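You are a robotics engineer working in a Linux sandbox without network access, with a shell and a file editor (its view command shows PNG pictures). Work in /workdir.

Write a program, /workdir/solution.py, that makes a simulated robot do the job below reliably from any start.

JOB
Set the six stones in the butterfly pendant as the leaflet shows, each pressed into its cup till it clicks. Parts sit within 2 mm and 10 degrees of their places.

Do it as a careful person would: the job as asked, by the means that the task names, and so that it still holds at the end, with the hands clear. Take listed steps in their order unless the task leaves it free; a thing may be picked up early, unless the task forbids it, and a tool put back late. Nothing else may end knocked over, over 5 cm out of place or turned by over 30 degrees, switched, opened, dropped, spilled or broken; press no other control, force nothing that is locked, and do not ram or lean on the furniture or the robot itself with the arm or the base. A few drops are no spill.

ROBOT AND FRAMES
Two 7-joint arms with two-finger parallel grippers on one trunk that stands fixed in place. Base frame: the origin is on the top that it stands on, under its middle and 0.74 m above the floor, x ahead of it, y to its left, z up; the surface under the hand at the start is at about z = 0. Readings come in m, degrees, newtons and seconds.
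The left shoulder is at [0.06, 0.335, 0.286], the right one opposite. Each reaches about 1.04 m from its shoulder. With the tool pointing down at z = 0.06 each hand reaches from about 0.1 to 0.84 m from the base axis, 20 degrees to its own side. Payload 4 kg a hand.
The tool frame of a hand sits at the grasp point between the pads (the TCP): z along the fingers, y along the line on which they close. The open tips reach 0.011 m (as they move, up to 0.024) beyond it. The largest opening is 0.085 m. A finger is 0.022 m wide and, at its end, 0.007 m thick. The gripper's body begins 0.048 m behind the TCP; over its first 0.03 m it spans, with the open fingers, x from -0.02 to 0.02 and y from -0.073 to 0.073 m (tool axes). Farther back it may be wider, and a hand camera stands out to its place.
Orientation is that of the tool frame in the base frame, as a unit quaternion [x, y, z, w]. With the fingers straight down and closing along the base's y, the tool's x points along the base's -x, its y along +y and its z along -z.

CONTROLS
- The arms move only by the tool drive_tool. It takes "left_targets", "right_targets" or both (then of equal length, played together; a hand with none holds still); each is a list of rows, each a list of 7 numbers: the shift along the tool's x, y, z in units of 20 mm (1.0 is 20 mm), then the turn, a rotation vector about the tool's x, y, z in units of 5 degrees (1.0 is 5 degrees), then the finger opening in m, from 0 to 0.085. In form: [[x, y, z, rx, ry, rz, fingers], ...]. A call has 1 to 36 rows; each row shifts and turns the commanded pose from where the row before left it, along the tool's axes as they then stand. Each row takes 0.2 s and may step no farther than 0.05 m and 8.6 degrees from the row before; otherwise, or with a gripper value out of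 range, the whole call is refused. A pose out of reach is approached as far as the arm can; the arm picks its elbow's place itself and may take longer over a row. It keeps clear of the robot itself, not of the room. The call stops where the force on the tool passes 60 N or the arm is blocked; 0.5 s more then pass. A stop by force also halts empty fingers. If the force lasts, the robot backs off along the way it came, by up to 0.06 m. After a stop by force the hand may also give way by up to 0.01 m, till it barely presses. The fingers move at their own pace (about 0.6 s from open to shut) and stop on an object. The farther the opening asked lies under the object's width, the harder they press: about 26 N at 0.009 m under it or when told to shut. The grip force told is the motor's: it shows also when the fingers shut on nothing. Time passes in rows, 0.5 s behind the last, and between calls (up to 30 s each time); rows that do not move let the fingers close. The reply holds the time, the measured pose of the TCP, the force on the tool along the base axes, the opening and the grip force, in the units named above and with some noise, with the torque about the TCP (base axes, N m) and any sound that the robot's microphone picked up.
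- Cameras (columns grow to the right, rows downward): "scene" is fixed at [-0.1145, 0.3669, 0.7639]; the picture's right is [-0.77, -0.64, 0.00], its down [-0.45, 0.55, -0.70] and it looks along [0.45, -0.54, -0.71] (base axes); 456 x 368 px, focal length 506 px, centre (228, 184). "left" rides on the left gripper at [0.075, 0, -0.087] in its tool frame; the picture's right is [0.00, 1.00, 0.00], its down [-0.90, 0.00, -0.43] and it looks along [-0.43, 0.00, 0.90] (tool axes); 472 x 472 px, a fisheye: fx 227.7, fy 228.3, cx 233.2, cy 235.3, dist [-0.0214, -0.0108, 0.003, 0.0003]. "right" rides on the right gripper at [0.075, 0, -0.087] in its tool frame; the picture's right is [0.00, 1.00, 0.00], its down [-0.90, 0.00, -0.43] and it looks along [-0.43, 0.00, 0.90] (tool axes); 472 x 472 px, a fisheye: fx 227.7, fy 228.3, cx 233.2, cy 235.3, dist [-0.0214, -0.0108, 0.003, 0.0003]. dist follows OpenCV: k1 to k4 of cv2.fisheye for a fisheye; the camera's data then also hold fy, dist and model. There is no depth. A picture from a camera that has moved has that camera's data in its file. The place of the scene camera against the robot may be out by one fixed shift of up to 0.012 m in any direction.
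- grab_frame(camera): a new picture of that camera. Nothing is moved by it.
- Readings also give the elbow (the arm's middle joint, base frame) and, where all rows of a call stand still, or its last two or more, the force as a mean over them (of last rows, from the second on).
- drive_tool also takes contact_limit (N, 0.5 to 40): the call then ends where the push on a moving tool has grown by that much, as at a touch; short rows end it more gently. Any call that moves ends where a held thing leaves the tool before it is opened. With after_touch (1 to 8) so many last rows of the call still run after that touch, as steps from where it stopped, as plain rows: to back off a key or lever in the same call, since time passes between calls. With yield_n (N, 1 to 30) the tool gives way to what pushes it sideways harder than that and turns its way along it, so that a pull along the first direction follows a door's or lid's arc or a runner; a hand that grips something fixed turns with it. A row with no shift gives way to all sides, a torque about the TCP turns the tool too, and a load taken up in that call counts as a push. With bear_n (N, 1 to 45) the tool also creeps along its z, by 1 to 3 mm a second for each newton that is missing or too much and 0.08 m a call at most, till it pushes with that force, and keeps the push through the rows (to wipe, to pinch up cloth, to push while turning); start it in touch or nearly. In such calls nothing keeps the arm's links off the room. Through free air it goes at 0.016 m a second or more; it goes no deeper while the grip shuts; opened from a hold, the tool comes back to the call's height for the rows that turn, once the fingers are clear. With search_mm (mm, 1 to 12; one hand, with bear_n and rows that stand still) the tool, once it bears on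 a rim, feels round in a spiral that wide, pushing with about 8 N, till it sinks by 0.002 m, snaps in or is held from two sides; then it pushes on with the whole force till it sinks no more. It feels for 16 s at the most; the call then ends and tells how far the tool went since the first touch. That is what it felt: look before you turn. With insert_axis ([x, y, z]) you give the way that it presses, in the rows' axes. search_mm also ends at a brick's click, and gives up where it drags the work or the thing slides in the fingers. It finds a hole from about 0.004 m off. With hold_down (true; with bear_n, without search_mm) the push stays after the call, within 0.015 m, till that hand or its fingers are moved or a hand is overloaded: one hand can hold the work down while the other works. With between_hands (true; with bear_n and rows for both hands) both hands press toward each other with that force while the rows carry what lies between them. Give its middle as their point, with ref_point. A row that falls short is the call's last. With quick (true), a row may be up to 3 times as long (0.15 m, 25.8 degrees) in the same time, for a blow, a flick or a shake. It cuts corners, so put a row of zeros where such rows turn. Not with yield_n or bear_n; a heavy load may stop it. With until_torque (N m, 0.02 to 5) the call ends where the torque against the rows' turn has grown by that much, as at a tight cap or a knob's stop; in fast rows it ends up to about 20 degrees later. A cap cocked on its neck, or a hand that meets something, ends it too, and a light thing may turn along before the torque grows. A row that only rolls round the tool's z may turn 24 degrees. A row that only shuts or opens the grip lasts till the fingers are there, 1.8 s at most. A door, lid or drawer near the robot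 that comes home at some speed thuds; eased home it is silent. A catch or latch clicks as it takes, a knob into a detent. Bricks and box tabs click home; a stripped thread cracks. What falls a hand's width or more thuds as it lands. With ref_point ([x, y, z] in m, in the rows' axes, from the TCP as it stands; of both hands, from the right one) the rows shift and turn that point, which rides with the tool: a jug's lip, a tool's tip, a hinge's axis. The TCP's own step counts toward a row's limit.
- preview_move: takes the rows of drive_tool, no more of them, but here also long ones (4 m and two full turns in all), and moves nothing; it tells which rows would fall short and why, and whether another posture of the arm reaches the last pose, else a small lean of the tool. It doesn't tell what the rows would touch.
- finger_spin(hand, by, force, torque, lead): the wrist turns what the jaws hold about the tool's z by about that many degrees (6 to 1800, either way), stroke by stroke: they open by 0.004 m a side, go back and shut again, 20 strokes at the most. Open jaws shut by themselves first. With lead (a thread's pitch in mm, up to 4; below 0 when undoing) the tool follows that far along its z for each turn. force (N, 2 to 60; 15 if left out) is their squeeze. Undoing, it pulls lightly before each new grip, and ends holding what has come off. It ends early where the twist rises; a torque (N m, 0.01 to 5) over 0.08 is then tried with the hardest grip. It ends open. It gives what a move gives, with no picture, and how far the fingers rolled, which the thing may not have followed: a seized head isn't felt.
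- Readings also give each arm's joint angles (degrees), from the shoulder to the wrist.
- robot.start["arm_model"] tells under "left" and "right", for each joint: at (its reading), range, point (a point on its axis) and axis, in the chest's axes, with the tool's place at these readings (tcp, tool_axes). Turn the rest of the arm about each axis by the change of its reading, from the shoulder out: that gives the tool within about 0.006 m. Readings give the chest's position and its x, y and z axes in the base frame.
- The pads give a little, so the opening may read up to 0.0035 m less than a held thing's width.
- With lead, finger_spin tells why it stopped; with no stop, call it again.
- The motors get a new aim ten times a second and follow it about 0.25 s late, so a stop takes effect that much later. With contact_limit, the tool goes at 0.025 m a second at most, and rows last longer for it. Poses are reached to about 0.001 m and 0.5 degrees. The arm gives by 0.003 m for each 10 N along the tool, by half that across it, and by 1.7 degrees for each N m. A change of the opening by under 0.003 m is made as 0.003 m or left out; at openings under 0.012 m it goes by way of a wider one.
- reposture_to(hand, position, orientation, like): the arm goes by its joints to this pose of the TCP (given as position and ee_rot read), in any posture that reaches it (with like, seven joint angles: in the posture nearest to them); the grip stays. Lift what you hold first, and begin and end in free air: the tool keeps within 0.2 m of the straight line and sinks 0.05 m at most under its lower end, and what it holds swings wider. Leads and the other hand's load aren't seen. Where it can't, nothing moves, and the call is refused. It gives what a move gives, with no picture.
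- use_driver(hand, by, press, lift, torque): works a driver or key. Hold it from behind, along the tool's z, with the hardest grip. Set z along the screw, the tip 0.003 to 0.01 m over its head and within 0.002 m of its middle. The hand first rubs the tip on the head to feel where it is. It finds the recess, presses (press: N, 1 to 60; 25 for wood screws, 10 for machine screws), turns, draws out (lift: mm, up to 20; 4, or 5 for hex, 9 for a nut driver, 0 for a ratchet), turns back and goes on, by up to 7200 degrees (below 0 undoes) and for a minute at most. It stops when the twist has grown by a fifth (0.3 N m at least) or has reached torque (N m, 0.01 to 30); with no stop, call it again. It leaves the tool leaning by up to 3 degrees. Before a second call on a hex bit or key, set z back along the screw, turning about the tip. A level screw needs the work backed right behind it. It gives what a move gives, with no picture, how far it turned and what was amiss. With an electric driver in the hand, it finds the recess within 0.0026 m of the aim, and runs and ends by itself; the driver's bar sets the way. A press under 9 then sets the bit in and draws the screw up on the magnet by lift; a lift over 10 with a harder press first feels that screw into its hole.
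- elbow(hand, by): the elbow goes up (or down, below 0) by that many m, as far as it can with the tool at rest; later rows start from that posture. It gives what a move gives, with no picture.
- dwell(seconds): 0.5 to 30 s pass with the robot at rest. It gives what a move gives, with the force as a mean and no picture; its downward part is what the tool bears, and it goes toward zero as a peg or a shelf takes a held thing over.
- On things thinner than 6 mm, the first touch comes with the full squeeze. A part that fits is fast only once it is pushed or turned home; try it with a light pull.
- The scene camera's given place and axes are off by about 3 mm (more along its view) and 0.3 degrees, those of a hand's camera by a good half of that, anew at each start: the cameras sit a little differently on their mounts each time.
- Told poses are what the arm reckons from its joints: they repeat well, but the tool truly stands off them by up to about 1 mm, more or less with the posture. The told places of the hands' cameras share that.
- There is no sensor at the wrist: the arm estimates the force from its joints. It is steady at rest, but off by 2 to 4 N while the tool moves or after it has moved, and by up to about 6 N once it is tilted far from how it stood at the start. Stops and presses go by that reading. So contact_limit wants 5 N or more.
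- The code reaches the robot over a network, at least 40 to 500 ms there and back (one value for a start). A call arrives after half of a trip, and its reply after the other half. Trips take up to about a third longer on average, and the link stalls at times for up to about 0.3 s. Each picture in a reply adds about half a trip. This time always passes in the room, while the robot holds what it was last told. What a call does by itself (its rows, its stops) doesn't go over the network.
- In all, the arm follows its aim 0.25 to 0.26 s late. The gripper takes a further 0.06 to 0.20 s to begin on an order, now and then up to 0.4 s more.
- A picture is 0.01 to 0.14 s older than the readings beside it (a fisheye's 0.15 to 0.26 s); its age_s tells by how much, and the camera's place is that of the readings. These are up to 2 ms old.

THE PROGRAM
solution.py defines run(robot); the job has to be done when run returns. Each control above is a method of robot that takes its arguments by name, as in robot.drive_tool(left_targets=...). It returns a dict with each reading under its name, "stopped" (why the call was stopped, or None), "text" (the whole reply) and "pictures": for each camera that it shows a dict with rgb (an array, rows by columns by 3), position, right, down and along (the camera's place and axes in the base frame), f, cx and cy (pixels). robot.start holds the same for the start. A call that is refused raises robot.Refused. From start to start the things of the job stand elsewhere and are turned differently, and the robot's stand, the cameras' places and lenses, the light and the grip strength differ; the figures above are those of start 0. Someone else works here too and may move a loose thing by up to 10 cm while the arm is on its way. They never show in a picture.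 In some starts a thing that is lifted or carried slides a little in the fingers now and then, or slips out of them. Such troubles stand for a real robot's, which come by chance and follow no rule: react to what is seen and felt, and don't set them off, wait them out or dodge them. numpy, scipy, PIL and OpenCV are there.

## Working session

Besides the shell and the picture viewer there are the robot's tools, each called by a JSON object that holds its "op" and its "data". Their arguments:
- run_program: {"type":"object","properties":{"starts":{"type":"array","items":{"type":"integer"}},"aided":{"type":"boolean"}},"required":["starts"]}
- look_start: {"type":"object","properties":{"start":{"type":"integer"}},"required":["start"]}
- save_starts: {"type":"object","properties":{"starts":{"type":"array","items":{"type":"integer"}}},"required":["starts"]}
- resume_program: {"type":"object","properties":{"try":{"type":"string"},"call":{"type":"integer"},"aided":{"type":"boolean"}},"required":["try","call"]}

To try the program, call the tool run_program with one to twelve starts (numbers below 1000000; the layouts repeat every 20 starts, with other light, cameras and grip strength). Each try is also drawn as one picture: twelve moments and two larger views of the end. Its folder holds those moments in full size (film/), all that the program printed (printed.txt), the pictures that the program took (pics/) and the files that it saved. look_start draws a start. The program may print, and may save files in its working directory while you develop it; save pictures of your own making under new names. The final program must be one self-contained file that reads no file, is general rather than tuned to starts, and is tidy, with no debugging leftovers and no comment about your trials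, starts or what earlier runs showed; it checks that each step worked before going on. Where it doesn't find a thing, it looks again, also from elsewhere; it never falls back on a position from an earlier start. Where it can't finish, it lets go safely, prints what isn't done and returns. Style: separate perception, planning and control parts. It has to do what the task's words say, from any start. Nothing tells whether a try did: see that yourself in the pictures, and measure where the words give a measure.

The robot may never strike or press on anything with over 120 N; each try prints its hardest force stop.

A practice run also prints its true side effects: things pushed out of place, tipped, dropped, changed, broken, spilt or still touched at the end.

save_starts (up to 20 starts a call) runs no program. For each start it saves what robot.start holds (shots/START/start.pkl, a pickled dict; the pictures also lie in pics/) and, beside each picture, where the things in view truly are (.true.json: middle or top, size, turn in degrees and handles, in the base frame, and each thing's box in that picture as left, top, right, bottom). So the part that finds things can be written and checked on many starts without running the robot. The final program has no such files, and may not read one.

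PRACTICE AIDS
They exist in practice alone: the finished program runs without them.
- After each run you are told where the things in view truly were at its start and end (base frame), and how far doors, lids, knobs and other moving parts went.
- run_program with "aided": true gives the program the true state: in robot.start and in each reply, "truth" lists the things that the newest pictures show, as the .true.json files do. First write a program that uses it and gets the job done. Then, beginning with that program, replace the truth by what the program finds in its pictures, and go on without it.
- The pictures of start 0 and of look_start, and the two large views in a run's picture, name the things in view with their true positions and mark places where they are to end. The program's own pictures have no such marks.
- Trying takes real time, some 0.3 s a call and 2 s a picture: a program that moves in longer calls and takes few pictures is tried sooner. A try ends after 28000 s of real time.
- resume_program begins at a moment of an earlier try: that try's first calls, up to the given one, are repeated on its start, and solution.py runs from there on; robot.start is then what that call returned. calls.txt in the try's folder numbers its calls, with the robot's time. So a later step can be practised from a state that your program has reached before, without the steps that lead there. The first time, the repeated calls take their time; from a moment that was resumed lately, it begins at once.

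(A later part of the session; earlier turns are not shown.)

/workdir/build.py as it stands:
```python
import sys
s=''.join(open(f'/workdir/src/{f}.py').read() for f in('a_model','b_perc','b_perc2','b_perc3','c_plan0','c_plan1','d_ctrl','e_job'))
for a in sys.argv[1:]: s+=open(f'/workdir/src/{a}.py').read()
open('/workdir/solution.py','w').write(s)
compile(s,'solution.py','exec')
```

View /workdir/v/a.png

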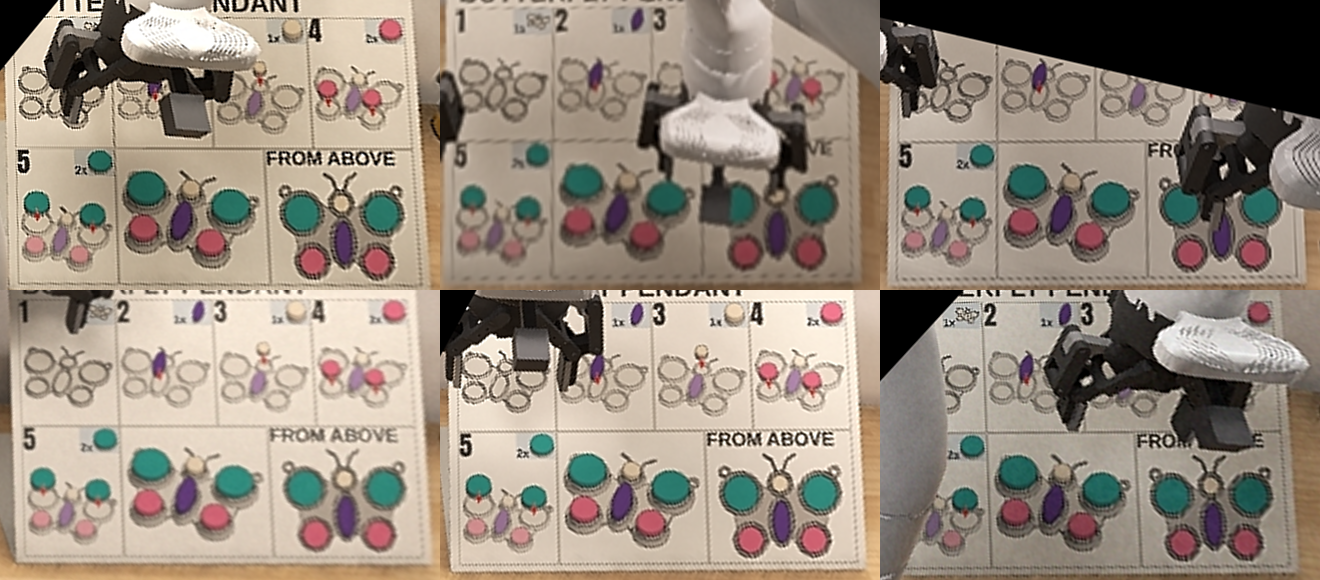

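{"op": "run_program", "data": {"starts": [103,106,117,113,118,100], "aided": false}}

```text
start 103: the program ran to its end; ended at 1016 s after 644 calls; force stops 0; side effects: none; picture: runs/023_start103/film.png
truly, at the start (base frame, m): purple oval stone middle [0.329, -0.182, 0.017], turned -75.0 degrees; cream pearl stone middle [0.202, -0.076, 0.017], turned -104.0 degrees; teal wing stone middle [0.353, -0.104, 0.017], turned 137.0 degrees; teal wing stone middle [0.344, 0.077, 0.017], turned 58.0 degrees; pink wing stone middle [0.211, 0.134, 0.017], turned 139.0 degrees; pink wing stone middle [0.247, -0.222, 0.017], turned -135.0 degrees; pendant leaflet middle [0.531, -0.104, 0.133], turned -82.0 degrees; butterfly pendant middle [0.286, -0.015, 0.03], turned -90.0 degrees; blue project board middle [0.28, -0.015, 0.016], turned -90.0 degrees; brass wire reel middle [0.645, -0.395, 0.015], turned 90.0 degrees; silver wire reel middle [0.63, -0.48, 0.015], turned 90.0 degrees; orange thread cone middle [0.64, 0.363, 0.038], turned 90.0 degrees; steel bench block middle [0.53, -0.56, 0.01], turned 98.0 degrees; green thread cone middle [0.655, 0.42, 0.038], turned 90.0 degrees; copper wire reel middle [0.64, -0.565, 0.015], turned 90.0 degrees; beeswax cake middle [0.535, 0.51, 0.007], turned 90.0 degrees
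truly, at the end (base frame, m): purple oval stone middle [0.277, -0.015, 0.036], turned -90.0 degrees; cream pearl stone middle [0.302, -0.015, 0.036], turned -60.0 degrees; teal wing stone middle [0.296, -0.042, 0.036], turned 23.0 degrees; teal wing stone middle [0.295, 0.012, 0.036], turned 73.0 degrees; pink wing stone middle [0.265, -0.037, 0.036], turned 139.0 degrees; pink wing stone middle [0.264, 0.006, 0.036], turned 168.0 degrees; steel bench block middle [0.53, -0.56, 0.01], turned 98.0 degrees; silver wire reel middle [0.63, -0.48, 0.015], turned 90.0 degrees; brass wire reel middle [0.645, -0.395, 0.015], turned 90.0 degrees; copper wire reel middle [0.64, -0.565, 0.015], turned 90.0 degrees; pendant leaflet middle [0.531, -0.104, 0.133], turned -82.0 degrees
Looking again: the purple stone is no longer in the fingers.
Looking again: the pink stone is no longer in the fingers.
enter pink w17.7 [[0.6, -0.2, 1.6], [-0.1, -0.4, 1.2]]
All six stones are set.
pur-0.0 15N pea-0.1 19N pin1.2 0N pin-0.2 16N tea0.2 17N tea-0.2 17N
end t=1016 cpu=42 elbow gap 0.117@941

start 106: the program ran to its end; ended at 1219 s after 769 calls; force stops 0; side effects: none; picture: runs/023_start106/film.png
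truly, at the start (base frame, m): purple oval stone middle [0.412, 0.099, 0.017], turned -150.0 degrees; cream pearl stone middle [0.203, -0.213, 0.006], turned -90.0 degrees; teal wing stone middle [0.416, -0.116, 0.017], turned -123.0 degrees; teal wing stone middle [0.403, 0.181, 0.006], turned 59.0 degrees; pink wing stone middle [0.256, -0.127, 0.017], turned -54.0 degrees; pink wing stone middle [0.279, -0.236, 0.017], turned -66.0 degrees; pendant leaflet middle [0.581, -0.138, 0.133], turned -87.0 degrees; butterfly pendant middle [0.336, -0.065, 0.03], turned -90.0 degrees; blue project board middle [0.33, -0.065, 0.016], turned -90.0 degrees; blue thread cone middle [0.707, 0.255, 0.038], turned 90.0 degrees; orange thread cone middle [0.69, 0.313, 0.038], turned 90.0 degrees; green thread cone middle [0.705, 0.37, 0.038], turned 90.0 degrees
truly, at the end (base frame, m): purple oval stone middle [0.326, -0.066, 0.036], turned -90.0 degrees; cream pearl stone middle [0.352, -0.066, 0.036], turned -158.0 degrees; teal wing stone middle [0.345, -0.039, 0.036], turned -109.0 degrees; teal wing stone middle [0.345, -0.093, 0.036], turned 142.0 degrees; pink wing stone middle [0.314, -0.087, 0.036], turned -19.0 degrees; pink wing stone middle [0.314, -0.044, 0.036], turned -136.0 degrees; beeswax cake middle [0.585, 0.46, 0.007], turned 90.0 degrees; steel bench block middle [0.58, -0.61, 0.01], turned 98.0 degrees; silver wire reel middle [0.68, -0.53, 0.015], turned 90.0 degrees; brass wire reel middle [0.695, -0.445, 0.015], turned 90.0 degrees; copper wire reel middle [0.69, -0.615, 0.015], turned 90.0 degrees; pendant leaflet middle [0.581, -0.138, 0.133], turned -87.0 degrees
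take pearl l at [203.6, -213.0, 6.0] tilt 90 yaw/pitch [174.7, 0.0] put 72 along -7.5 skew 0 cost 14.9
Looking again: the pink stone isn't where it was.
take teal l at [403.1, 181.0, 5.5] tilt 180 yaw/pitch [230.0, -16.0] put 72 along -0.0 skew 0 cost 19.7
take teal l at [329.5, 103.5, 23.0] tilt 90 yaw/pitch [59.0, 24.0] put -36 along -0.0 skew 0 cost 10.3
All six stones are set.
pur0.2 15N pea-0.0 17N pin0.1 16N pin0.1 15N tea0.3 20N! 18N tea0.1 18N! 26N
end t=1219 cpu=65 elbow gap 0.097@981

start 117: the program ran to its end; ended at 1060 s after 652 calls; force stops 0; side effects: none; picture: runs/023_start117/film.png
truly, at the start (base frame, m): purple oval stone middle [0.307, 0.246, 0.017], turned -94.0 degrees; cream pearl stone middle [0.169, -0.08, 0.006], turned -128.0 degrees; teal wing stone middle [0.406, 0.147, 0.006], turned 141.0 degrees; teal wing stone middle [0.379, 0.083, 0.017], turned 171.0 degrees; pink wing stone middle [0.199, 0.041, 0.017], turned 129.0 degrees; pink wing stone middle [0.277, -0.162, 0.017], turned 32.0 degrees; butterfly pendant middle [0.286, 0.035, 0.03], turned -90.0 degrees; pendant leaflet middle [0.541, 0.1, 0.133], turned -86.0 degrees; blue project board middle [0.28, 0.035, 0.016], turned -90.0 degrees; orange thread cone middle [0.64, 0.413, 0.038], turned 90.0 degrees; beeswax cake middle [0.535, 0.56, 0.007], turned 90.0 degrees; blue thread cone middle [0.657, 0.355, 0.038], turned 90.0 degrees
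truly, at the end (base frame, m): purple oval stone middle [0.275, 0.038, 0.036], turned -93.0 degrees; cream pearl stone middle [0.301, 0.036, 0.036], turned -86.0 degrees; teal wing stone middle [0.295, 0.064, 0.036], turned -49.0 degrees; teal wing stone middle [0.293, 0.01, 0.036], turned -90.0 degrees; pink wing stone middle [0.264, 0.06, 0.036], turned 104.0 degrees; pink wing stone middle [0.262, 0.017, 0.036], turned -3.0 degrees; steel bench block middle [0.53, -0.51, 0.01], turned 98.0 degrees; beeswax cake middle [0.535, 0.56, 0.007], turned 90.0 degrees; silver wire reel middle [0.63, -0.43, 0.015], turned 90.0 degrees; orange thread cone middle [0.64, 0.413, 0.038], turned 90.0 degrees; brass wire reel middle [0.645, -0.345, 0.015], turned 90.0 degrees; green thread cone middle [0.655, 0.47, 0.038], turned 90.0 degrees; blue thread cone middle [0.657, 0.355, 0.038], turned 90.0 degrees
take pearl r at [169.8, -79.6, 5.5] tilt 0 yaw/pitch [180.0, -8.0] put -8 along 5.0 skew 0 cost 9.9
take teal r at [405.9, 147.1, 5.5] tilt 180 yaw/pitch [20.0, -16.0] put 72 along 0.0 skew 0 cost 20.0
take teal r at [280.7, -65.8, 23.0] tilt 90 yaw/pitch [104.3, 16.0] put -40 along 0.0 skew 0 cost 10.6
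All six stones are set.
pur-0.0 14N pea0.5 16N pin-0.1 17N pin-0.1 14N tea0.8 17N tea0.1 16N
end t=1060 cpu=67 elbow gap 0.110@828

start 113: the program ran to its end; ended at 986 s after 560 calls; force stops 0; side effects: none; picture: runs/023_start113/film.png
truly, at the start (base frame, m): purple oval stone middle [0.343, 0.175, 0.006], turned -83.0 degrees; cream pearl stone middle [0.141, 0.175, 0.017], turned 151.0 degrees; teal wing stone middle [0.308, -0.038, 0.017], turned 136.0 degrees; teal wing stone middle [0.296, 0.1, 0.017], turned -10.0 degrees; pink wing stone middle [0.163, 0.106, 0.017], turned -38.0 degrees; pink wing stone middle [0.149, -0.088, 0.017], turned 153.0 degrees; pendant leaflet middle [0.492, 0.083, 0.133], turned -99.0 degrees; butterfly pendant middle [0.236, 0.085, 0.03], turned -90.0 degrees; blue project board middle [0.23, 0.085, 0.016], turned -90.0 degrees; blue thread cone middle [0.607, 0.405, 0.038], turned 90.0 degrees; orange thread cone middle [0.59, 0.463, 0.038], turned 90.0 degrees; green thread cone middle [0.605, 0.52, 0.038], turned 90.0 degrees; brass wire reel middle [0.595, -0.295, 0.015], turned 90.0 degrees; beeswax cake middle [0.485, 0.61, 0.007], turned 90.0 degrees
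truly, at the end (base frame, m): purple oval stone middle [0.226, 0.085, 0.036], turned 90.0 degrees; cream pearl stone middle [0.251, 0.085, 0.036], turned 96.0 degrees; teal wing stone middle [0.245, 0.058, 0.036], turned 136.0 degrees; teal wing stone middle [0.245, 0.112, 0.036], turned 46.0 degrees; pink wing stone middle [0.214, 0.106, 0.036], turned -117.0 degrees; pink wing stone middle [0.214, 0.063, 0.036], turned 33.0 degrees; steel bench block middle [0.48, -0.46, 0.01], turned 98.0 degrees; beeswax cake middle [0.485, 0.61, 0.007], turned 90.0 degrees; silver wire reel middle [0.58, -0.38, 0.015], turned 90.0 degrees; orange thread cone middle [0.59, 0.463, 0.038], turned 90.0 degrees; brass wire reel middle [0.595, -0.295, 0.015], turned 90.0 degrees; ribbon reel middle [0.58, 0.605, 0.011], turned 90.0 degrees; green thread cone middle [0.605, 0.52, 0.038], turned 90.0 degrees; copper wire reel middle [0.59, -0.465, 0.015], turned 90.0 degrees; blue thread cone middle [0.607, 0.405, 0.038], turned 90.0 degrees
take purple r at [343.0, 174.0, 6.0] tilt 90 yaw/pitch [187.4, 8.0] put 72 along -7.5 skew 0 cost 20.2
All six stones are set.
pur-0.2 17N pea0.1 15N pin-1.0 18N! 17N pin0.3 19N tea0.1 18N tea0.4 17N
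end t=986 cpu=35 elbow gap 0.100@935

start 118: the program ran to its end; ended at 1469 s after 770 calls; force stops 0; side effects: none; picture: runs/023_start118/film.png
truly, at the start (base frame, m): purple oval stone middle [0.375, 0.173, 0.017], turned -41.0 degrees; cream pearl stone middle [0.153, -0.075, 0.006], turned 99.0 degrees; teal wing stone middle [0.375, -0.187, 0.017], turned 18.0 degrees; teal wing stone middle [0.291, -0.099, 0.017], turned 0.0 degrees; pink wing stone middle [0.183, 0.152, 0.017], turned -24.0 degrees; pink wing stone middle [0.193, -0.224, 0.017], turned -53.0 degrees; pendant leaflet middle [0.544, -0.071, 0.133], turned -83.0 degrees; butterfly pendant middle [0.286, -0.015, 0.03], turned -90.0 degrees; blue project board middle [0.28, -0.015, 0.016], turned -90.0 degrees; blue thread cone middle [0.657, 0.305, 0.038], turned 90.0 degrees; orange thread cone middle [0.64, 0.363, 0.038], turned 90.0 degrees; green thread cone middle [0.655, 0.42, 0.038], turned 90.0 degrees; brass wire reel middle [0.645, -0.395, 0.015], turned 90.0 degrees; beeswax cake middle [0.535, 0.51, 0.007], turned 90.0 degrees
truly, at the end (base frame, m): purple oval stone middle [0.276, -0.017, 0.036], turned -89.0 degrees; cream pearl stone middle [0.302, -0.016, 0.036], turned 4.0 degrees; teal wing stone middle [0.296, -0.044, 0.036], turned -66.0 degrees; teal wing stone middle [0.295, 0.01, 0.036], turned -24.0 degrees; pink wing stone middle [0.265, -0.038, 0.036], turned -23.0 degrees; pink wing stone middle [0.264, 0.005, 0.036], turned -23.0 degrees; steel bench block middle [0.53, -0.56, 0.01], turned 98.0 degrees; silver wire reel middle [0.63, -0.48, 0.015], turned 90.0 degrees; brass wire reel middle [0.645, -0.395, 0.015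], turned 90.0 degrees; copper wire reel middle [0.64, -0.565, 0.015], turned 90.0 degrees; blue thread cone middle [0.657, 0.305, 0.038], turned 90.0 degrees
Looking again: the pearl stone isn't where it was.
take pearl r at [143.8, 12.9, 6.0] tilt 90 yaw/pitch [188.7, 0.0] put 0 along 0.0 skew 0 cost 36.2
take pearl r at [280.8, 84.4, 17.0] tilt 90 yaw/pitch [283.2, 0.0] put 72 along -7.5 skew 0 cost 15.0
All six stones are set.
pur0.6 16N pea-0.1 16N pin0.4 16N pin-0.1 19N tea0.3 19N! 20N tea-0.3 18N
end t=1469 cpu=71 elbow gap 0.078@527

start 100: the program ran to its end; ended at 1076 s after 691 calls; force stops 0; side effects: none; picture: runs/023_start100/film.png
truly, at the start (base frame, m): purple oval stone middle [0.35, 0.075, 0.017], turned -61.0 degrees; cream pearl stone middle [0.209, 0.053, 0.017], turned 77.0 degrees; teal wing stone middle [0.345, -0.159, 0.017], turned 178.0 degrees; teal wing stone middle [0.387, -0.01, 0.012], turned 82.0 degrees; pink wing stone middle [0.189, 0.01, 0.017], turned 8.0 degrees; pink wing stone middle [0.262, -0.217, 0.017], turned 93.0 degrees; pendant leaflet middle [0.532, -0.015, 0.133], turned -84.0 degrees; butterfly pendant middle [0.286, -0.015, 0.03], turned -90.0 degrees; blue project board middle [0.28, -0.015, 0.016], turned -90.0 degrees; blue thread cone middle [0.657, 0.305, 0.038], turned 90.0 degrees; brass wire reel middle [0.645, -0.395, 0.015], turned 90.0 degrees; green thread cone middle [0.655, 0.42, 0.038], turned 90.0 degrees; beeswax cake middle [0.535, 0.51, 0.007], turned 90.0 degrees; silver wire reel middle [0.63, -0.48, 0.015], turned 90.0 degrees; steel bench block middle [0.53, -0.56, 0.01], turned 98.0 degrees
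truly, at the end (base frame, m): purple oval stone middle [0.276, -0.016, 0.036], turned -89.0 degrees; cream pearl stone middle [0.301, -0.016, 0.036], turned 77.0 degrees; teal wing stone middle [0.294, -0.043, 0.036], turned 114.0 degrees; teal wing stone middle [0.295, 0.011, 0.036], turned -50.0 degrees; pink wing stone middle [0.264, -0.037, 0.036], turned 63.0 degrees; pink wing stone middle [0.264, 0.006, 0.036], turned 102.0 degrees; steel bench block middle [0.53, -0.56, 0.01], turned 98.0 degrees; silver wire reel middle [0.63, -0.48, 0.015], turned 90.0 degrees; brass wire reel middle [0.645, -0.395, 0.015], turned 90.0 degrees; copper wire reel middle [0.64, -0.565, 0.015], turned 90.0 degrees; blue thread cone middle [0.657, 0.305, 0.038], turned 90.0 degrees
Looking again: the pink stone isn't where it was.
take teal l at [386.6, -10.7, 11.5] tilt 49 yaw/pitch [180.0, 8.0] put 44 along -7.5 skew 1 cost 11.6
enter teal w23.5 [[-0.2, 0.1, 2.6], [0.3, -0.1, 2.4], [-1.1, 0.0, 2.5]]
Looking again: the teal stone has slid in the fingers or stands on its cup's rim.
All six stones are set.
pur0.2 18N pea0.2 14N pin1.0 15N pin0.1 15N tea0.5 20N tea2.5 16N
end t=1076 cpu=55 elbow gap 0.112@748
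```

```bash
cd /workdir; grep "^pendant\|^enter\|^press\|^take" runs/023_start117/log.txt | cut -c1-170; echo; grep -n -B14 -A3 "^enter pink w17.7" runs/023_start103/log.txt | cut -c1-250 | head -40
```

```text
pendant [-0.1, 0.0, 0.0] -0.1 match 0.35 block [285.1, 35.0, 0.0] -0.04
take purple r at [306.6, 246.2, 16.5] tilt 0 yaw/pitch [176.5, 0.0] put None along 0.0 skew 0 cost 1.5
enter purple w12.2 [[0.1, -0.1, -0.0]]
press [0, 4.5, 6.2, 8.3, 12.6, 14.2, 13.9, -0.6] True
pendant [0.6, 0.5, 0.0] -0.0 match 0.38 block [285.1, 35.2, 0.0] -0.05
take pearl r at [169.8, -79.6, 5.5] tilt 0 yaw/pitch [180.0, -8.0] put -8 along 5.0 skew 0 cost 9.9
take pearl r at [279.0, -64.8, 16.5] tilt 0 yaw/pitch [130.0, 0.0] put None along 0.0 skew 0 cost 1.5
enter pearl w11.5 [[-0.2, -0.1, 0.5]]
press [0, 4.1, 6.3, 8.5, 12.7, 14.3, 15.6, 2.0] True
pendant [0.8, 0.8, 0.0] -0.2 match 0.4 block [285.4, 35.4, 0.0] -0.06
take pink r at [199.2, 40.7, 16.5] tilt 0 yaw/pitch [330.0, 0.0] put None along 0.0 skew 0 cost 1.4
enter pink w17.9 [[0.0, -0.2, -0.1]]
press [0, 4.6, 7.1, 9.1, 13.3, 15.1, 16.8, 2.4] True
pendant [-0.4, 0.3, 0.0] -2.5 match 0.4 block [285.1, 35.3, 0.0] -0.07
take pink r at [277.0, -162.3, 16.5] tilt 0 yaw/pitch [300.0, 0.0] put None along 0.0 skew 0 cost 1.8
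enter pink w17.9 [[0.3, -0.0, -0.1]]
press [0, 4.6, 7.2, 9.5, 13.9, 14.2, 0.0] True
pendant [-0.4, 1.0, 0.0] -2.6 match 0.46 block [285.2, 35.5, 0.0] -0.06
take teal r at [378.3, 83.4, 16.5] tilt 0 yaw/pitch [20.0, 0.0] put None along -2.5 skew 0 cost 2.2
enter teal w23.7 [[-0.2, -0.2, 0.8]]
press [0, 3.6, 5.8, 8.0, 12.5, 14.7, 16.7, -0.6] True
pendant [-0.5, 1.3, 0.0] -2.6 match 0.42 block [285.3, 35.5, 0.0] -0.06
take teal r at [405.9, 147.1, 5.5] tilt 180 yaw/pitch [20.0, -16.0] put 72 along 0.0 skew 0 cost 20.0
take teal r at [280.7, -65.8, 23.0] tilt 90 yaw/pitch [104.3, 16.0] put -40 along 0.0 skew 0 cost 10.6
take teal r at [282.7, -66.4, 16.5] tilt 0 yaw/pitch [310.0, 0.0] put None along -2.5 skew 0 cost 2.1
enter teal w23.7 [[-0.5, 0.0, 0.1]]
press [0, 3.7, 5.5, 7.6, 11.7, 13.7, 16.1, 0.1] True
pendant [-0.3, 1.3, 0.0] -3.1 match 0.45 block [285.3, 35.9, 0.0] -0.04

435-hover refit pink all 210 [-0.1, 0.0, 0.0] single 247 [-0.7, 0.1, 0.0]
436-  t645 drive l p[254.6, -122.8, 39.0] w24.0 g0 F[-1.1, 0.8, -1.1] j[65, 44, -2, 96, 3, 40, 141] e[0.19, 0.07, 0.59]
437-  t646 drive l p[254.4, -122.6, 38.7] w18.0 g25 F[-0.8, 1.1, -1.0] j[65, 44, -2, 96, 3, 40, 141] e[0.19, 0.07, 0.59]
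438-  t647 drive l p[254.5, -122.4, 78.9] w18.0 g24 F[-1.4, 1.1, -1.3] j[65, 40, -3, 95, 3, 45, 141] e[0.18, 0.09, 0.61]
439-== set_stone t=647
440-  t663 repos l p[254.6, -122.6, 78.6] w17.7 g25 F[-2.0, 0.3, -0.6] j[68, 40, 2, 95, -2, 45, -155] e[0.16, 0.08, 0.61]
441-  t664 repos l p[259.6, -59.4, 89.0] w17.7 g25 F[-1.5, 0.8, -1.3] j[65, 33, 3, 106, -2, 41, -151] e[0.16, 0.12, 0.64]
442-  t665 repos l p[264.3, 6.8, 99.4] w17.7 g25 F[-2.3, 0.3, 0.1] j[60, 27, 3, 116, -2, 37, -145] e[0.16, 0.17, 0.66]
443-  snap 51 set
444-block 1 ([-0.4, -0.3, 0.0], np.float64(-0.07))
445-  t669 drive l p[264.2, 6.9, 64.3] w17.7 g25 F[-0.8, 0.6, -1.0] j[59, 32, 1, 118, -1, 31, -146] e[0.18, 0.14, 0.64]
446-  t670 drive l p[263.8, 7.4, 60.9] w17.7 g25 F[-1.9, 1.5, -0.4] j[59, 32, 1, 118, -1, 30, -146] e[0.18, 0.14, 0.64] stopped in row 1 (left hand): the force on the tool changed by as much as was asked; the commanded pose now lies on the row's line
447-  t670 drive l p[263.4, 6.2, 64.3] w17.7 g24 F[-1.6, 0.4, -0.6] j[59, 32, 1, 117, -2, 31, -146] e[0.18, 0.14, 0.64]
448-  t672 drive l p[263.6, 6.7, 60.5] w17.7 g25 F[-2.5, 0.8, -1.5] j[59, 32, 2, 117, -2, 31, -146] e[0.18, 0.14, 0.64] heard: snap stopped in row 1 (left hand): the force on the tool changed by as much as was asked; the commanded pose now lies on th
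449:enter pink w17.7 [[0.6, -0.2, 1.6], [-0.1, -0.4, 1.2]]
450-  t672 drive l p[263.6, 6.8, 60.1] w17.7 g25 F[-2.4, 1.4, -1.5] j[59, 32, 2, 118, -2, 30, -146] e[0.18, 0.14, 0.64]
451-press [0, -1.5] True
452-  t674 drive l p[263.7, 6.5, 61.1] w21.6 g0 F[-1.6, 1.0, -0.2] j[59, 32, 2, 118, -2, 30, -146] e[0.18, 0.14, 0.64]
--
497-take pink l at [211.0, 133.8, 16.5] tilt 0 yaw/pitch [240.0, 0.0] put None along 2.5 skew 0 cost 3.2
498-  snap 57 takepink
499-hover refit pink all 216 [-0.1, -0.1, -0.0] single 240 [-0.7, 0.0, -0.0]
500-  t752 drive l p[209.3, 131.6, 39.1] w23.6 g0 F[-1.5, 0.4, 0.0] j[54, 28, 1, 143, -2, 10, -110] e[0.18, 0.18, 0.66]
501-  t753 drive l p[209.4, 131.5, 39.1] w17.7 g25 F[-1.6, 0.4, 0.0] j[54, 28, 1, 143, -2, 10, -110] e[0.18, 0.18, 0.66]
502-  t754 drive l p[209.4, 131.5, 79.4] w17.7 g25 F[-1.4, -1.0, -1.0] j[55, 19, 2, 140, -2, 20, -110] e[0.14, 0.22, 0.68]
503-== set_stone t=754
504-  t755 repos l p[228.3, 70.8, 85.9] w17.7 g26 F[-0.5, 0.1, -1.5] j[58, 23, 1, 129, -1, 28, -116] e[0.15, 0.2, 0.67]
505-  t757 repos l p[246.0, 13.8, 92.7] w17.7 g25 F[-1.7, 0.6, -0.1] j[60, 27, 2, 119, -1, 34, -118] e[0.16, 0.17, 0.66]
506-  t758 repos l p[263.5, -38.5, 98.8] w17.7 g25 F[-1.8, 0.9, -0.4] j[62, 31, 2, 108, -1, 41, -120] e[0.16, 0.14, 0.65]
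507-  snap 58 set
508-block 1 ([0.2, -0.3, 0.0], np.float64(0.04))
509-  t761 drive l p[263.2, -38.8, 64.2] w17.7 g25 F[-1.8, 0.2, -0.5] j[62, 35, 2, 110, -2, 35, -119] e[0.18, 0.12, 0.63]
510-  t762 drive l p[263.1, -39.2, 59.2] w17.7 g25 F[-2.2, 0.8, -0.6] j[62, 36, 2, 110, -2, 34, -119] e[0.18, 0.12, 0.63] stopped in row 1 (left hand): the force on the tool changed by as much as was asked; the commanded pose now lies on the row's li
511:enter pink w17.7 [[-0.3, 0.1, -0.2]]
512-  t763 drive l p[263.1, -39.3, 59.1] w17.7 g25 F[-2.6, 1.6, 3.9] j[62, 36, 2, 110, -2, 34, -119] e[0.18, 0.12, 0.63]
513-  t764 drive l p[263.1, -39.5, 59.0] w17.7 g25 F[-3.1, 2.0, 6.0] j[62, 36, 2, 110, -2, 34, -119] e[0.18, 0.12, 0.63]
514-  t764 drive l p[263.1, -39.6, 59.0] w17.7 g24 F[-3.4, 2.7, 8.3] j[62, 36, 2, 110, -2, 34, -119] e[0.18, 0.12, 0.63]
```

View /workdir/runs/023_start117/film.png

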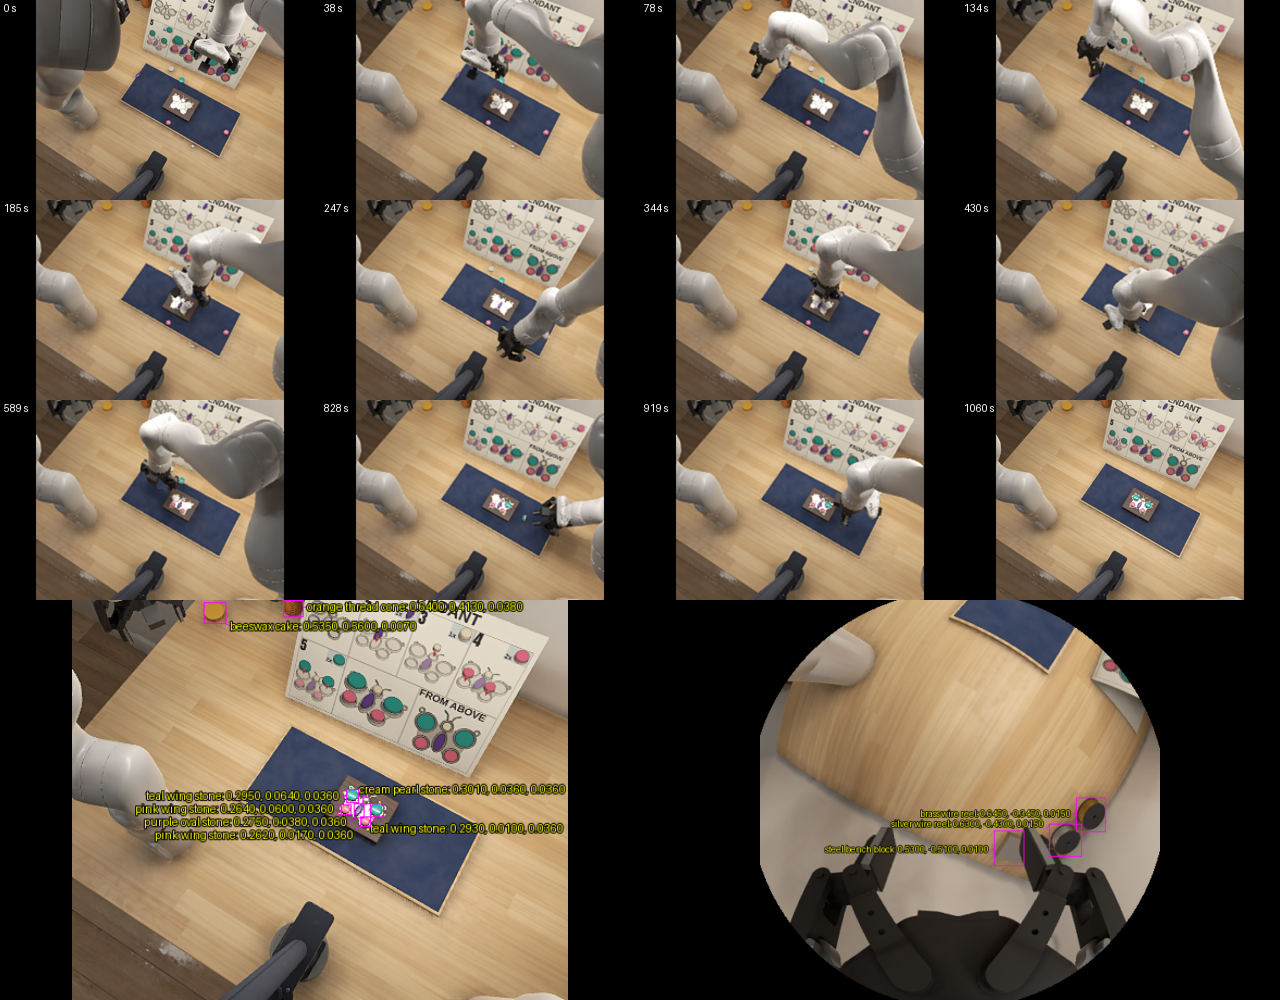

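```bash
cd /workdir; rm -rf old/src6; cp -r src old/src6; python3 build.py; cp solution.py old/solution_clean_v6.py; python3 build.py dev x4; df -h /workdir | tail -1
```

```text
/dev/vda        252G  5.1G   77G   7% /
```

{"op": "run_program", "data": {"starts": [205,212,207,214], "aided": true}}

```text
start 205: the program ran to its end; ended at 19 s after 14 calls; force stops 0; side effects: none; picture: runs/024_start205/film.png
truly, at the start (base frame, m): purple oval stone middle [0.349, 0.008, 0.017], turned 2.0 degrees; cream pearl stone middle [0.347, -0.287, 0.006], turned 75.0 degrees; teal wing stone middle [0.386, 0.109, 0.013], turned 115.0 degrees; teal wing stone middle [0.354, 0.192, 0.017], turned -80.0 degrees; pink wing stone middle [0.235, 0.06, 0.017], turned -117.0 degrees; pink wing stone middle [0.246, -0.26, 0.006], turned 76.0 degrees; pendant leaflet middle [0.537, -0.094, 0.133], turned -97.0 degrees; butterfly pendant middle [0.286, -0.015, 0.03], turned -90.0 degrees; blue project board middle [0.28, -0.015, 0.016], turned -90.0 degrees; beeswax cake middle [0.535, 0.51, 0.007], turned 90.0 degrees; ribbon reel middle [0.63, 0.505, 0.011], turned 90.0 degrees
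truly, at the end (base frame, m): purple oval stone middle [0.349, 0.008, 0.017], turned 2.0 degrees; cream pearl stone middle [0.347, -0.287, 0.006], turned 75.0 degrees; teal wing stone middle [0.386, 0.109, 0.013], turned 115.0 degrees; teal wing stone middle [0.354, 0.192, 0.017], turned -80.0 degrees; pink wing stone middle [0.235, 0.06, 0.017], turned -117.0 degrees; pink wing stone middle [0.246, -0.26, 0.006], turned 76.0 degrees; steel bench block middle [0.53, -0.56, 0.01], turned 98.0 degrees; beeswax cake middle [0.535, 0.51, 0.007], turned 90.0 degrees; silver wire reel middle [0.63, -0.48, 0.015], turned 90.0 degrees; brass wire reel middle [0.645, -0.395, 0.015], turned 90.0 degrees; ribbon reel middle [0.63, 0.505, 0.011], turned 90.0 degrees; pendant leaflet middle [0.537, -0.094, 0.133], turned -97.0 degrees
Looking again: the left hand found no way to its parking place.
Looking again: the left hand found no way to its parking place.
Looking again: the left hand found no way to its parking place.
Looking again: the left hand found no way to its parking place.
Looking again: the left hand found no way to its parking place.
Looking again: the left hand found no way to its parking place.
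Looking again: the left hand found no way to its parking place.
Looking again: the left hand found no way to its parking place.
Looking again: the left hand found no way to its parking place.
Looking again: the left hand found no way to its parking place.
Looking again: the left hand found no way to its parking place.
Looking again: the left hand found no way to its parking place.
Looking again: the left hand found no way to its parking place.
Looking again: the left hand found no way to its parking place.
Looking again: the left hand found no way to its parking place.
Looking again: the left hand found no way to its parking place.
Looking again: the left hand found no way to its parking place.
Looking again: the left hand found no way to its parking place.
Looking again: the left hand found no way to its parking place.
Looking again: the left hand found no way to its parking place.
Not set: purple, pearl, pink, pink, teal, teal.

end t=19 cpu=1 elbow gap 0.251@10

start 212: the program ran to its end; ended at 2791 s after 1379 calls; force stops 0; side effects: none; picture: runs/024_start212/film.png
truly, at the start (base frame, m): purple oval stone middle [0.284, -0.169, 0.017], turned -170.0 degrees; cream pearl stone middle [0.206, 0.012, 0.017], turned 120.0 degrees; teal wing stone middle [0.386, -0.064, 0.013], turned -103.0 degrees; teal wing stone middle [0.309, 0.01, 0.017], turned -60.0 degrees; pink wing stone middle [0.211, -0.063, 0.017], turned -32.0 degrees; pink wing stone middle [0.242, -0.253, 0.017], turned -43.0 degrees; pendant leaflet middle [0.535, -0.085, 0.133], turned -87.0 degrees; butterfly pendant middle [0.286, -0.065, 0.03], turned -90.0 degrees; blue project board middle [0.28, -0.065, 0.016], turned -90.0 degrees
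truly, at the end (base frame, m): purple oval stone middle [0.274, -0.064, 0.036], turned -90.0 degrees; cream pearl stone middle [0.301, -0.064, 0.036], turned 95.0 degrees; teal wing stone middle [0.386, -0.064, 0.013], turned -103.0 degrees; teal wing stone middle [0.309, 0.01, 0.017], turned -60.0 degrees; pink wing stone middle [0.211, -0.063, 0.017], turned -32.0 degrees; pink wing stone middle [0.312, -0.211, 0.017], turned -37.0 degrees; steel bench block middle [0.53, -0.61, 0.01], turned 98.0 degrees; beeswax cake middle [0.535, 0.46, 0.007], turned 90.0 degrees; silver wire reel middle [0.63, -0.53, 0.015], turned 90.0 degrees; orange thread cone middle [0.64, 0.313, 0.038], turned 90.0 degrees; ribbon reel middle [0.63, 0.455, 0.011], turned 90.0 degrees; brass wire reel middle [0.645, -0.445, 0.015], turned 90.0 degrees; green thread cone middle [0.655, 0.37, 0.038], turned 90.0 degrees; copper wire reel middle [0.64, -0.615, 0.015], turned 90.0 degrees
DROP purple t=166 [([-15, 13, 39], 0)]
Looking again: test drop.
take purple r at [268.0, -52.4, 38.5] tilt 0 yaw/pitch [5.0, 0.0] put 0 along 0.0 skew 0 cost 8.8
DROP pearl t=558 [([17, 1, 36], 90)]
Looking again: test drop.
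== search t=609
Looking again: the pearl stone isn't where it was.
== search t=725
Looking again: the pearl stone isn't where it was.
== search t=840
Looking again: the pearl stone isn't where it was.
== search t=956
Looking again: the pearl stone isn't where it was.
== search t=1073
Looking again: the pearl stone isn't where it was.
== search t=1188
Looking again: the pearl stone isn't where it was.
== search t=1304
Looking again: the pearl stone isn't where it was.
== search t=1422
Looking again: the pearl stone isn't where it was.
== search t=1538
Looking again: the pearl stone isn't where it was.
== search t=1655
Looking again: the pearl stone isn't where it was.
== search t=1771
Looking again: the pearl stone isn't where it was.
== search t=1887
Looking again: the pearl stone isn't where it was.
== search t=2005
Looking again: the pearl stone isn't where it was.
== search t=2123
Looking again: the pearl stone isn't where it was.
== search t=2239
Looking again: the pearl stone isn't where it was.
== search t=2356
Looking again: the pearl stone isn't where it was.
== search t=2472
Looking again: the pearl stone isn't where it was.
== search t=2589
Looking again: the pearl stone isn't where it was.
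== search t=2707
Looking again: the pearl stone isn't where it was.
Not set: pearl, pink, pink, teal, teal.
pur0.7 15N
end t=2791 cpu=167 elbow gap 0.119@121

start 207: the program ran to its end; ended at 2884 s after 1671 calls; force stops 0; side effects: none; picture: runs/024_start207/film.png
truly, at the start (base frame, m): purple oval stone middle [0.357, -0.029, 0.017], turned -53.0 degrees; cream pearl stone middle [0.171, -0.112, 0.006], turned -145.0 degrees; teal wing stone middle [0.363, -0.152, 0.017], turned -156.0 degrees; teal wing stone middle [0.368, 0.045, 0.017], turned 10.0 degrees; pink wing stone middle [0.192, 0.117, 0.006], turned 176.0 degrees; pink wing stone middle [0.229, -0.328, 0.017], turned -86.0 degrees; pendant leaflet middle [0.548, -0.112, 0.133], turned -86.0 degrees; butterfly pendant middle [0.286, -0.115, 0.03], turned -90.0 degrees; blue thread cone middle [0.657, 0.205, 0.038], turned 90.0 degrees; orange thread cone middle [0.64, 0.263, 0.038], turned 90.0 degrees; blue project board middle [0.28, -0.115, 0.016], turned -90.0 degrees; green thread cone middle [0.655, 0.32, 0.038], turned 90.0 degrees; beeswax cake middle [0.535, 0.41, 0.007], turned 90.0 degrees; ribbon reel middle [0.63, 0.405, 0.011], turned 90.0 degrees
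truly, at the end (base frame, m): purple oval stone middle [0.275, -0.116, 0.036], turned 90.0 degrees; cream pearl stone middle [0.291, -0.125, 0.037], turned -157.0 degrees; teal wing stone middle [0.363, -0.152, 0.017], turned -156.0 degrees; teal wing stone middle [0.368, 0.045, 0.017], turned 10.0 degrees; pink wing stone middle [0.192, 0.117, 0.006], turned 176.0 degrees; pink wing stone middle [0.229, -0.328, 0.017], turned -86.0 degrees; steel bench block middle [0.53, -0.66, 0.01], turned 98.0 degrees; silver wire reel middle [0.63, -0.58, 0.015], turned 90.0 degrees; brass wire reel middle [0.645, -0.495, 0.015], turned 90.0 degrees; copper wire reel middle [0.64, -0.665, 0.015], turned 90.0 degrees
DROP purple t=154 [([-13, -3, 38], 39)]
Looking again: test drop.
take purple r at [271.4, -117.3, 37.8] tilt 36 yaw/pitch [84.9, 0.0] put 20 along 0.0 skew 4 cost 15.0
Looking again: the purple stone is no longer in the fingers.
take purple r at [273.7, -114.4, 37.5] tilt 13 yaw/pitch [268.2, 0.0] put -12 along 0.0 skew 1 cost 12.6
Looking again: the purple stone is no longer in the fingers.
take pearl r at [171.6, -112.0, 5.5] tilt 0 yaw/pitch [180.0, -16.0] put -16 along 7.5 skew 0 cost 13.0
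DROP pearl t=787 [([5, -10, 37], 102)]
Looking again: test drop.
== search t=829
Looking again: the pearl stone isn't where it was.
== search t=922
Looking again: the pearl stone isn't where it was.
== search t=1018
== drag t=1070
== search t=1152
Looking again: the pearl stone isn't where it was.
== search t=1246
Looking again: the pearl stone isn't where it was.
== search t=1340
Looking again: the pearl stone isn't where it was.
== search t=1436
Looking again: the pearl stone isn't where it was.
== search t=1531
== drag t=1582
== search t=1669
Looking again: the pearl stone isn't where it was.
== search t=1762
Looking again: no pearl stone is in sight.
== sound_cup t=1987
== search t=1997
== drag t=2047
== search t=2139
== drag t=2190
== search t=2293
Looking again: the pearl stone isn't where it was.
== search t=2391
== drag t=2442
Looking again: the right hand can't get at the pearl stone.
== drag t=2568
== search t=2648
Looking again: no pearl stone is in sight.
== sound_cup t=2814
take pearl l at [301.0, -114.9, 35.8] tilt 180 yaw/pitch [200.0, -16.0] put 72 along -2.5 skew 0 cost 27.1
Looking again: the pearl stone is no longer in the fingers.
Not set: pearl, pink, pink, teal, teal.
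pur-0.1 16N 55N!
end t=2884 cpu=396 elbow gap 0.083@1910

start 214: the program ran to its end; ended at 2585 s after 1441 calls; force stops 0; side effects: none; picture: runs/024_start214/film.png
truly, at the start (base frame, m): purple oval stone middle [0.404, -0.109, 0.017], turned -57.0 degrees; cream pearl stone middle [0.22, -0.115, 0.006], turned -87.0 degrees; teal wing stone middle [0.421, 0.054, 0.017], turned 81.0 degrees; teal wing stone middle [0.436, -0.056, 0.012], turned -112.0 degrees; pink wing stone middle [0.309, -0.199, 0.017], turned -164.0 degrees; pink wing stone middle [0.302, -0.248, 0.017], turned -112.0 degrees; pendant leaflet middle [0.597, -0.079, 0.133], turned -82.0 degrees; butterfly pendant middle [0.336, -0.065, 0.03], turned -90.0 degrees; blue project board middle [0.33, -0.065, 0.016], turned -90.0 degrees; orange thread cone middle [0.69, 0.313, 0.038], turned 90.0 degrees
truly, at the end (base frame, m): purple oval stone middle [0.327, -0.063, 0.036], turned -92.0 degrees; cream pearl stone middle [0.352, -0.063, 0.036], turned 163.0 degrees; teal wing stone middle [0.345, -0.09, 0.036], turned -179.0 degrees; teal wing stone middle [0.346, -0.036, 0.036], turned -73.0 degrees; pink wing stone middle [0.315, -0.041, 0.036], turned 135.0 degrees; pink wing stone middle [0.314, -0.084, 0.036], turned -87.0 degrees; beeswax cake middle [0.585, 0.46, 0.007], turned 90.0 degrees; steel bench block middle [0.58, -0.61, 0.01], turned 98.0 degrees; silver wire reel middle [0.68, -0.53, 0.015], turned 90.0 degrees; orange thread cone middle [0.69, 0.313, 0.038], turned 90.0 degrees; ribbon reel middle [0.68, 0.455, 0.011], turned 90.0 degrees; green thread cone middle [0.705, 0.37, 0.038], turned 90.0 degrees; brass wire reel middle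 [0.695, -0.445, 0.015], turned 90.0 degrees; copper wire reel middle [0.69, -0.615, 0.015], turned 90.0 degrees
DROP purple t=163 [([-10, 0, 39], 3)]
Looking again: test drop.
take purple r at [324.2, -65.0, 38.5] tilt 0 yaw/pitch [342.5, 0.0] put 0 along 0.0 skew 0 cost 8.8
take pearl r at [219.9, -114.7, 5.5] tilt 0 yaw/pitch [180.0, -8.0] put -8 along 7.5 skew 0 cost 10.0
DROP pearl t=558 [([65, 30, 17], 0)]
Looking again: test drop.
DROP pearl t=689 [([143, 85, 6], 90)]
Looking again: test drop.
== search t=729
take pearl r at [477.8, 20.6, 5.5] tilt 0 yaw/pitch [10.0, 0.0] put 0 along -7.5 skew 0 cost 11.2
take pearl r at [329.9, 35.6, 17.0] tilt 90 yaw/pitch [106.2, 0.0] put 72 along -7.5 skew 0 cost 14.5
DROP pink t=1144 [([-40, 68, 17], 180)]
Looking again: test drop.
take pink r at [295.0, 3.9, 16.5] tilt 180 yaw/pitch [270.0, -16.0] put 72 along -2.5 skew 0 cost 21.9
take pink r at [385.4, -165.8, 20.0] tilt 90 yaw/pitch [254.6, 0.0] put 72 along -5.0 skew 0 cost 11.8
DROP pink t=1669 [([-22, -19, 39], 90)]
Looking again: test drop.
take pink r at [312.4, -82.9, 39.3] tilt 90 yaw/pitch [266.4, -8.0] put 44 along -0.0 skew 0 cost 15.6
take teal r at [435.6, -55.6, 11.9] tilt 55 yaw/pitch [1.4, 24.0] put -20 along -2.5 skew 0 cost 12.0
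DROP teal t=2100 [([11, 29, 37], 0)]
Looking again: test drop.
DROP teal t=2335 [([6, -28, 38], 5)]
Looking again: test drop.
take teal r at [342.2, -90.7, 38.5] tilt 0 yaw/pitch [300.0, 0.0] put 0 along 2.5 skew 0 cost 9.4
All six stones are set.
pur-0.3 16N pea-0.0 16N pin0.1 18N pin0.6 16N 21N tea0.5 20N
end t=2585 cpu=198 elbow gap 0.081@1332
```

```bash
cd /workdir; cut -c1-260 runs/024_start205/log.txt | head -24; ls runs/024_start205 runs/024_start205/pics
```

```text
  snap 1 x
  snap 2 x
  snap 3 x
  t4 drive l p[314.8, 690.7, 250.4] w85.3 g0 F[-0.7, -1.0, 0.4] j[-48, 21, 9, 92, -4, 68, -122] e[0.16, 0.45, 0.68]
  t5 drive r p[314.1, -103.4, 249.9] w85.3 g0 F[-1.0, 0.2, 0.4] j[63, 8, 24, 109, -4, 63, 143] e[0.09, -0.28, 0.7]
  t10 repos r p[314.9, -103.4, 250.3] w85.3 g0 F[-0.4, 0.2, 0.7] j[40, 8, -2, 109, 0, 63, 78] e[0.11, -0.3, 0.7]
  t12 repos r p[314.6, -184.1, 247.5] w85.3 g0 F[-1.2, -0.5, 1.6] j[32, 2, 3, 116, 0, 61, 91] e[0.07, -0.33, 0.71]
  t13 repos r p[315.0, -243.7, 246.0] w85.3 g0 F[-0.7, -0.5, 0.6] j[26, -1, 8, 120, 0, 61, 102] e[0.05, -0.34, 0.71]
  t14 repos r p[315.1, -299.3, 244.8] w85.3 g0 F[-1.3, 0.6, 1.3] j[6, -3, 0, 122, 0, 61, 114] e[0.04, -0.34, 0.71]
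  t16 repos r p[314.8, -347.5, 243.3] w85.3 g0 F[-1.6, -0.2, 0.8] j[1, -3, 5, 122, 0, 61, 124] e[0.04, -0.34, 0.71]
  t17 repos r p[314.8, -399.6, 241.5] w85.3 g0 F[-0.3, 0.5, 0.4] j[-4, -2, 12, 121, 0, 60, 136] e[0.05, -0.33, 0.71]
  t19 repos r p[314.9, -455.8, 239.5] w85.3 g0 F[-0.7, -0.5, 0.6] j[-10, 1, 17, 119, -1, 60, 148] e[0.07, -0.34, 0.71]

end t=19 cpu=1 elbow gap 0.251@10
runs/024_start205:
calls.txt
film
film.png
log.txt
pics
printed.txt
snap_002_x_left.pkl
snap_003_x_right.pkl
solution.py

runs/024_start205/pics:
000_left.json
000_left.png
000_right.json
000_right.png
000_scene.json
000_scene.png
001_scene.json
001_scene.png
003_left.json
003_left.png
005_right.json
005_right.png
```

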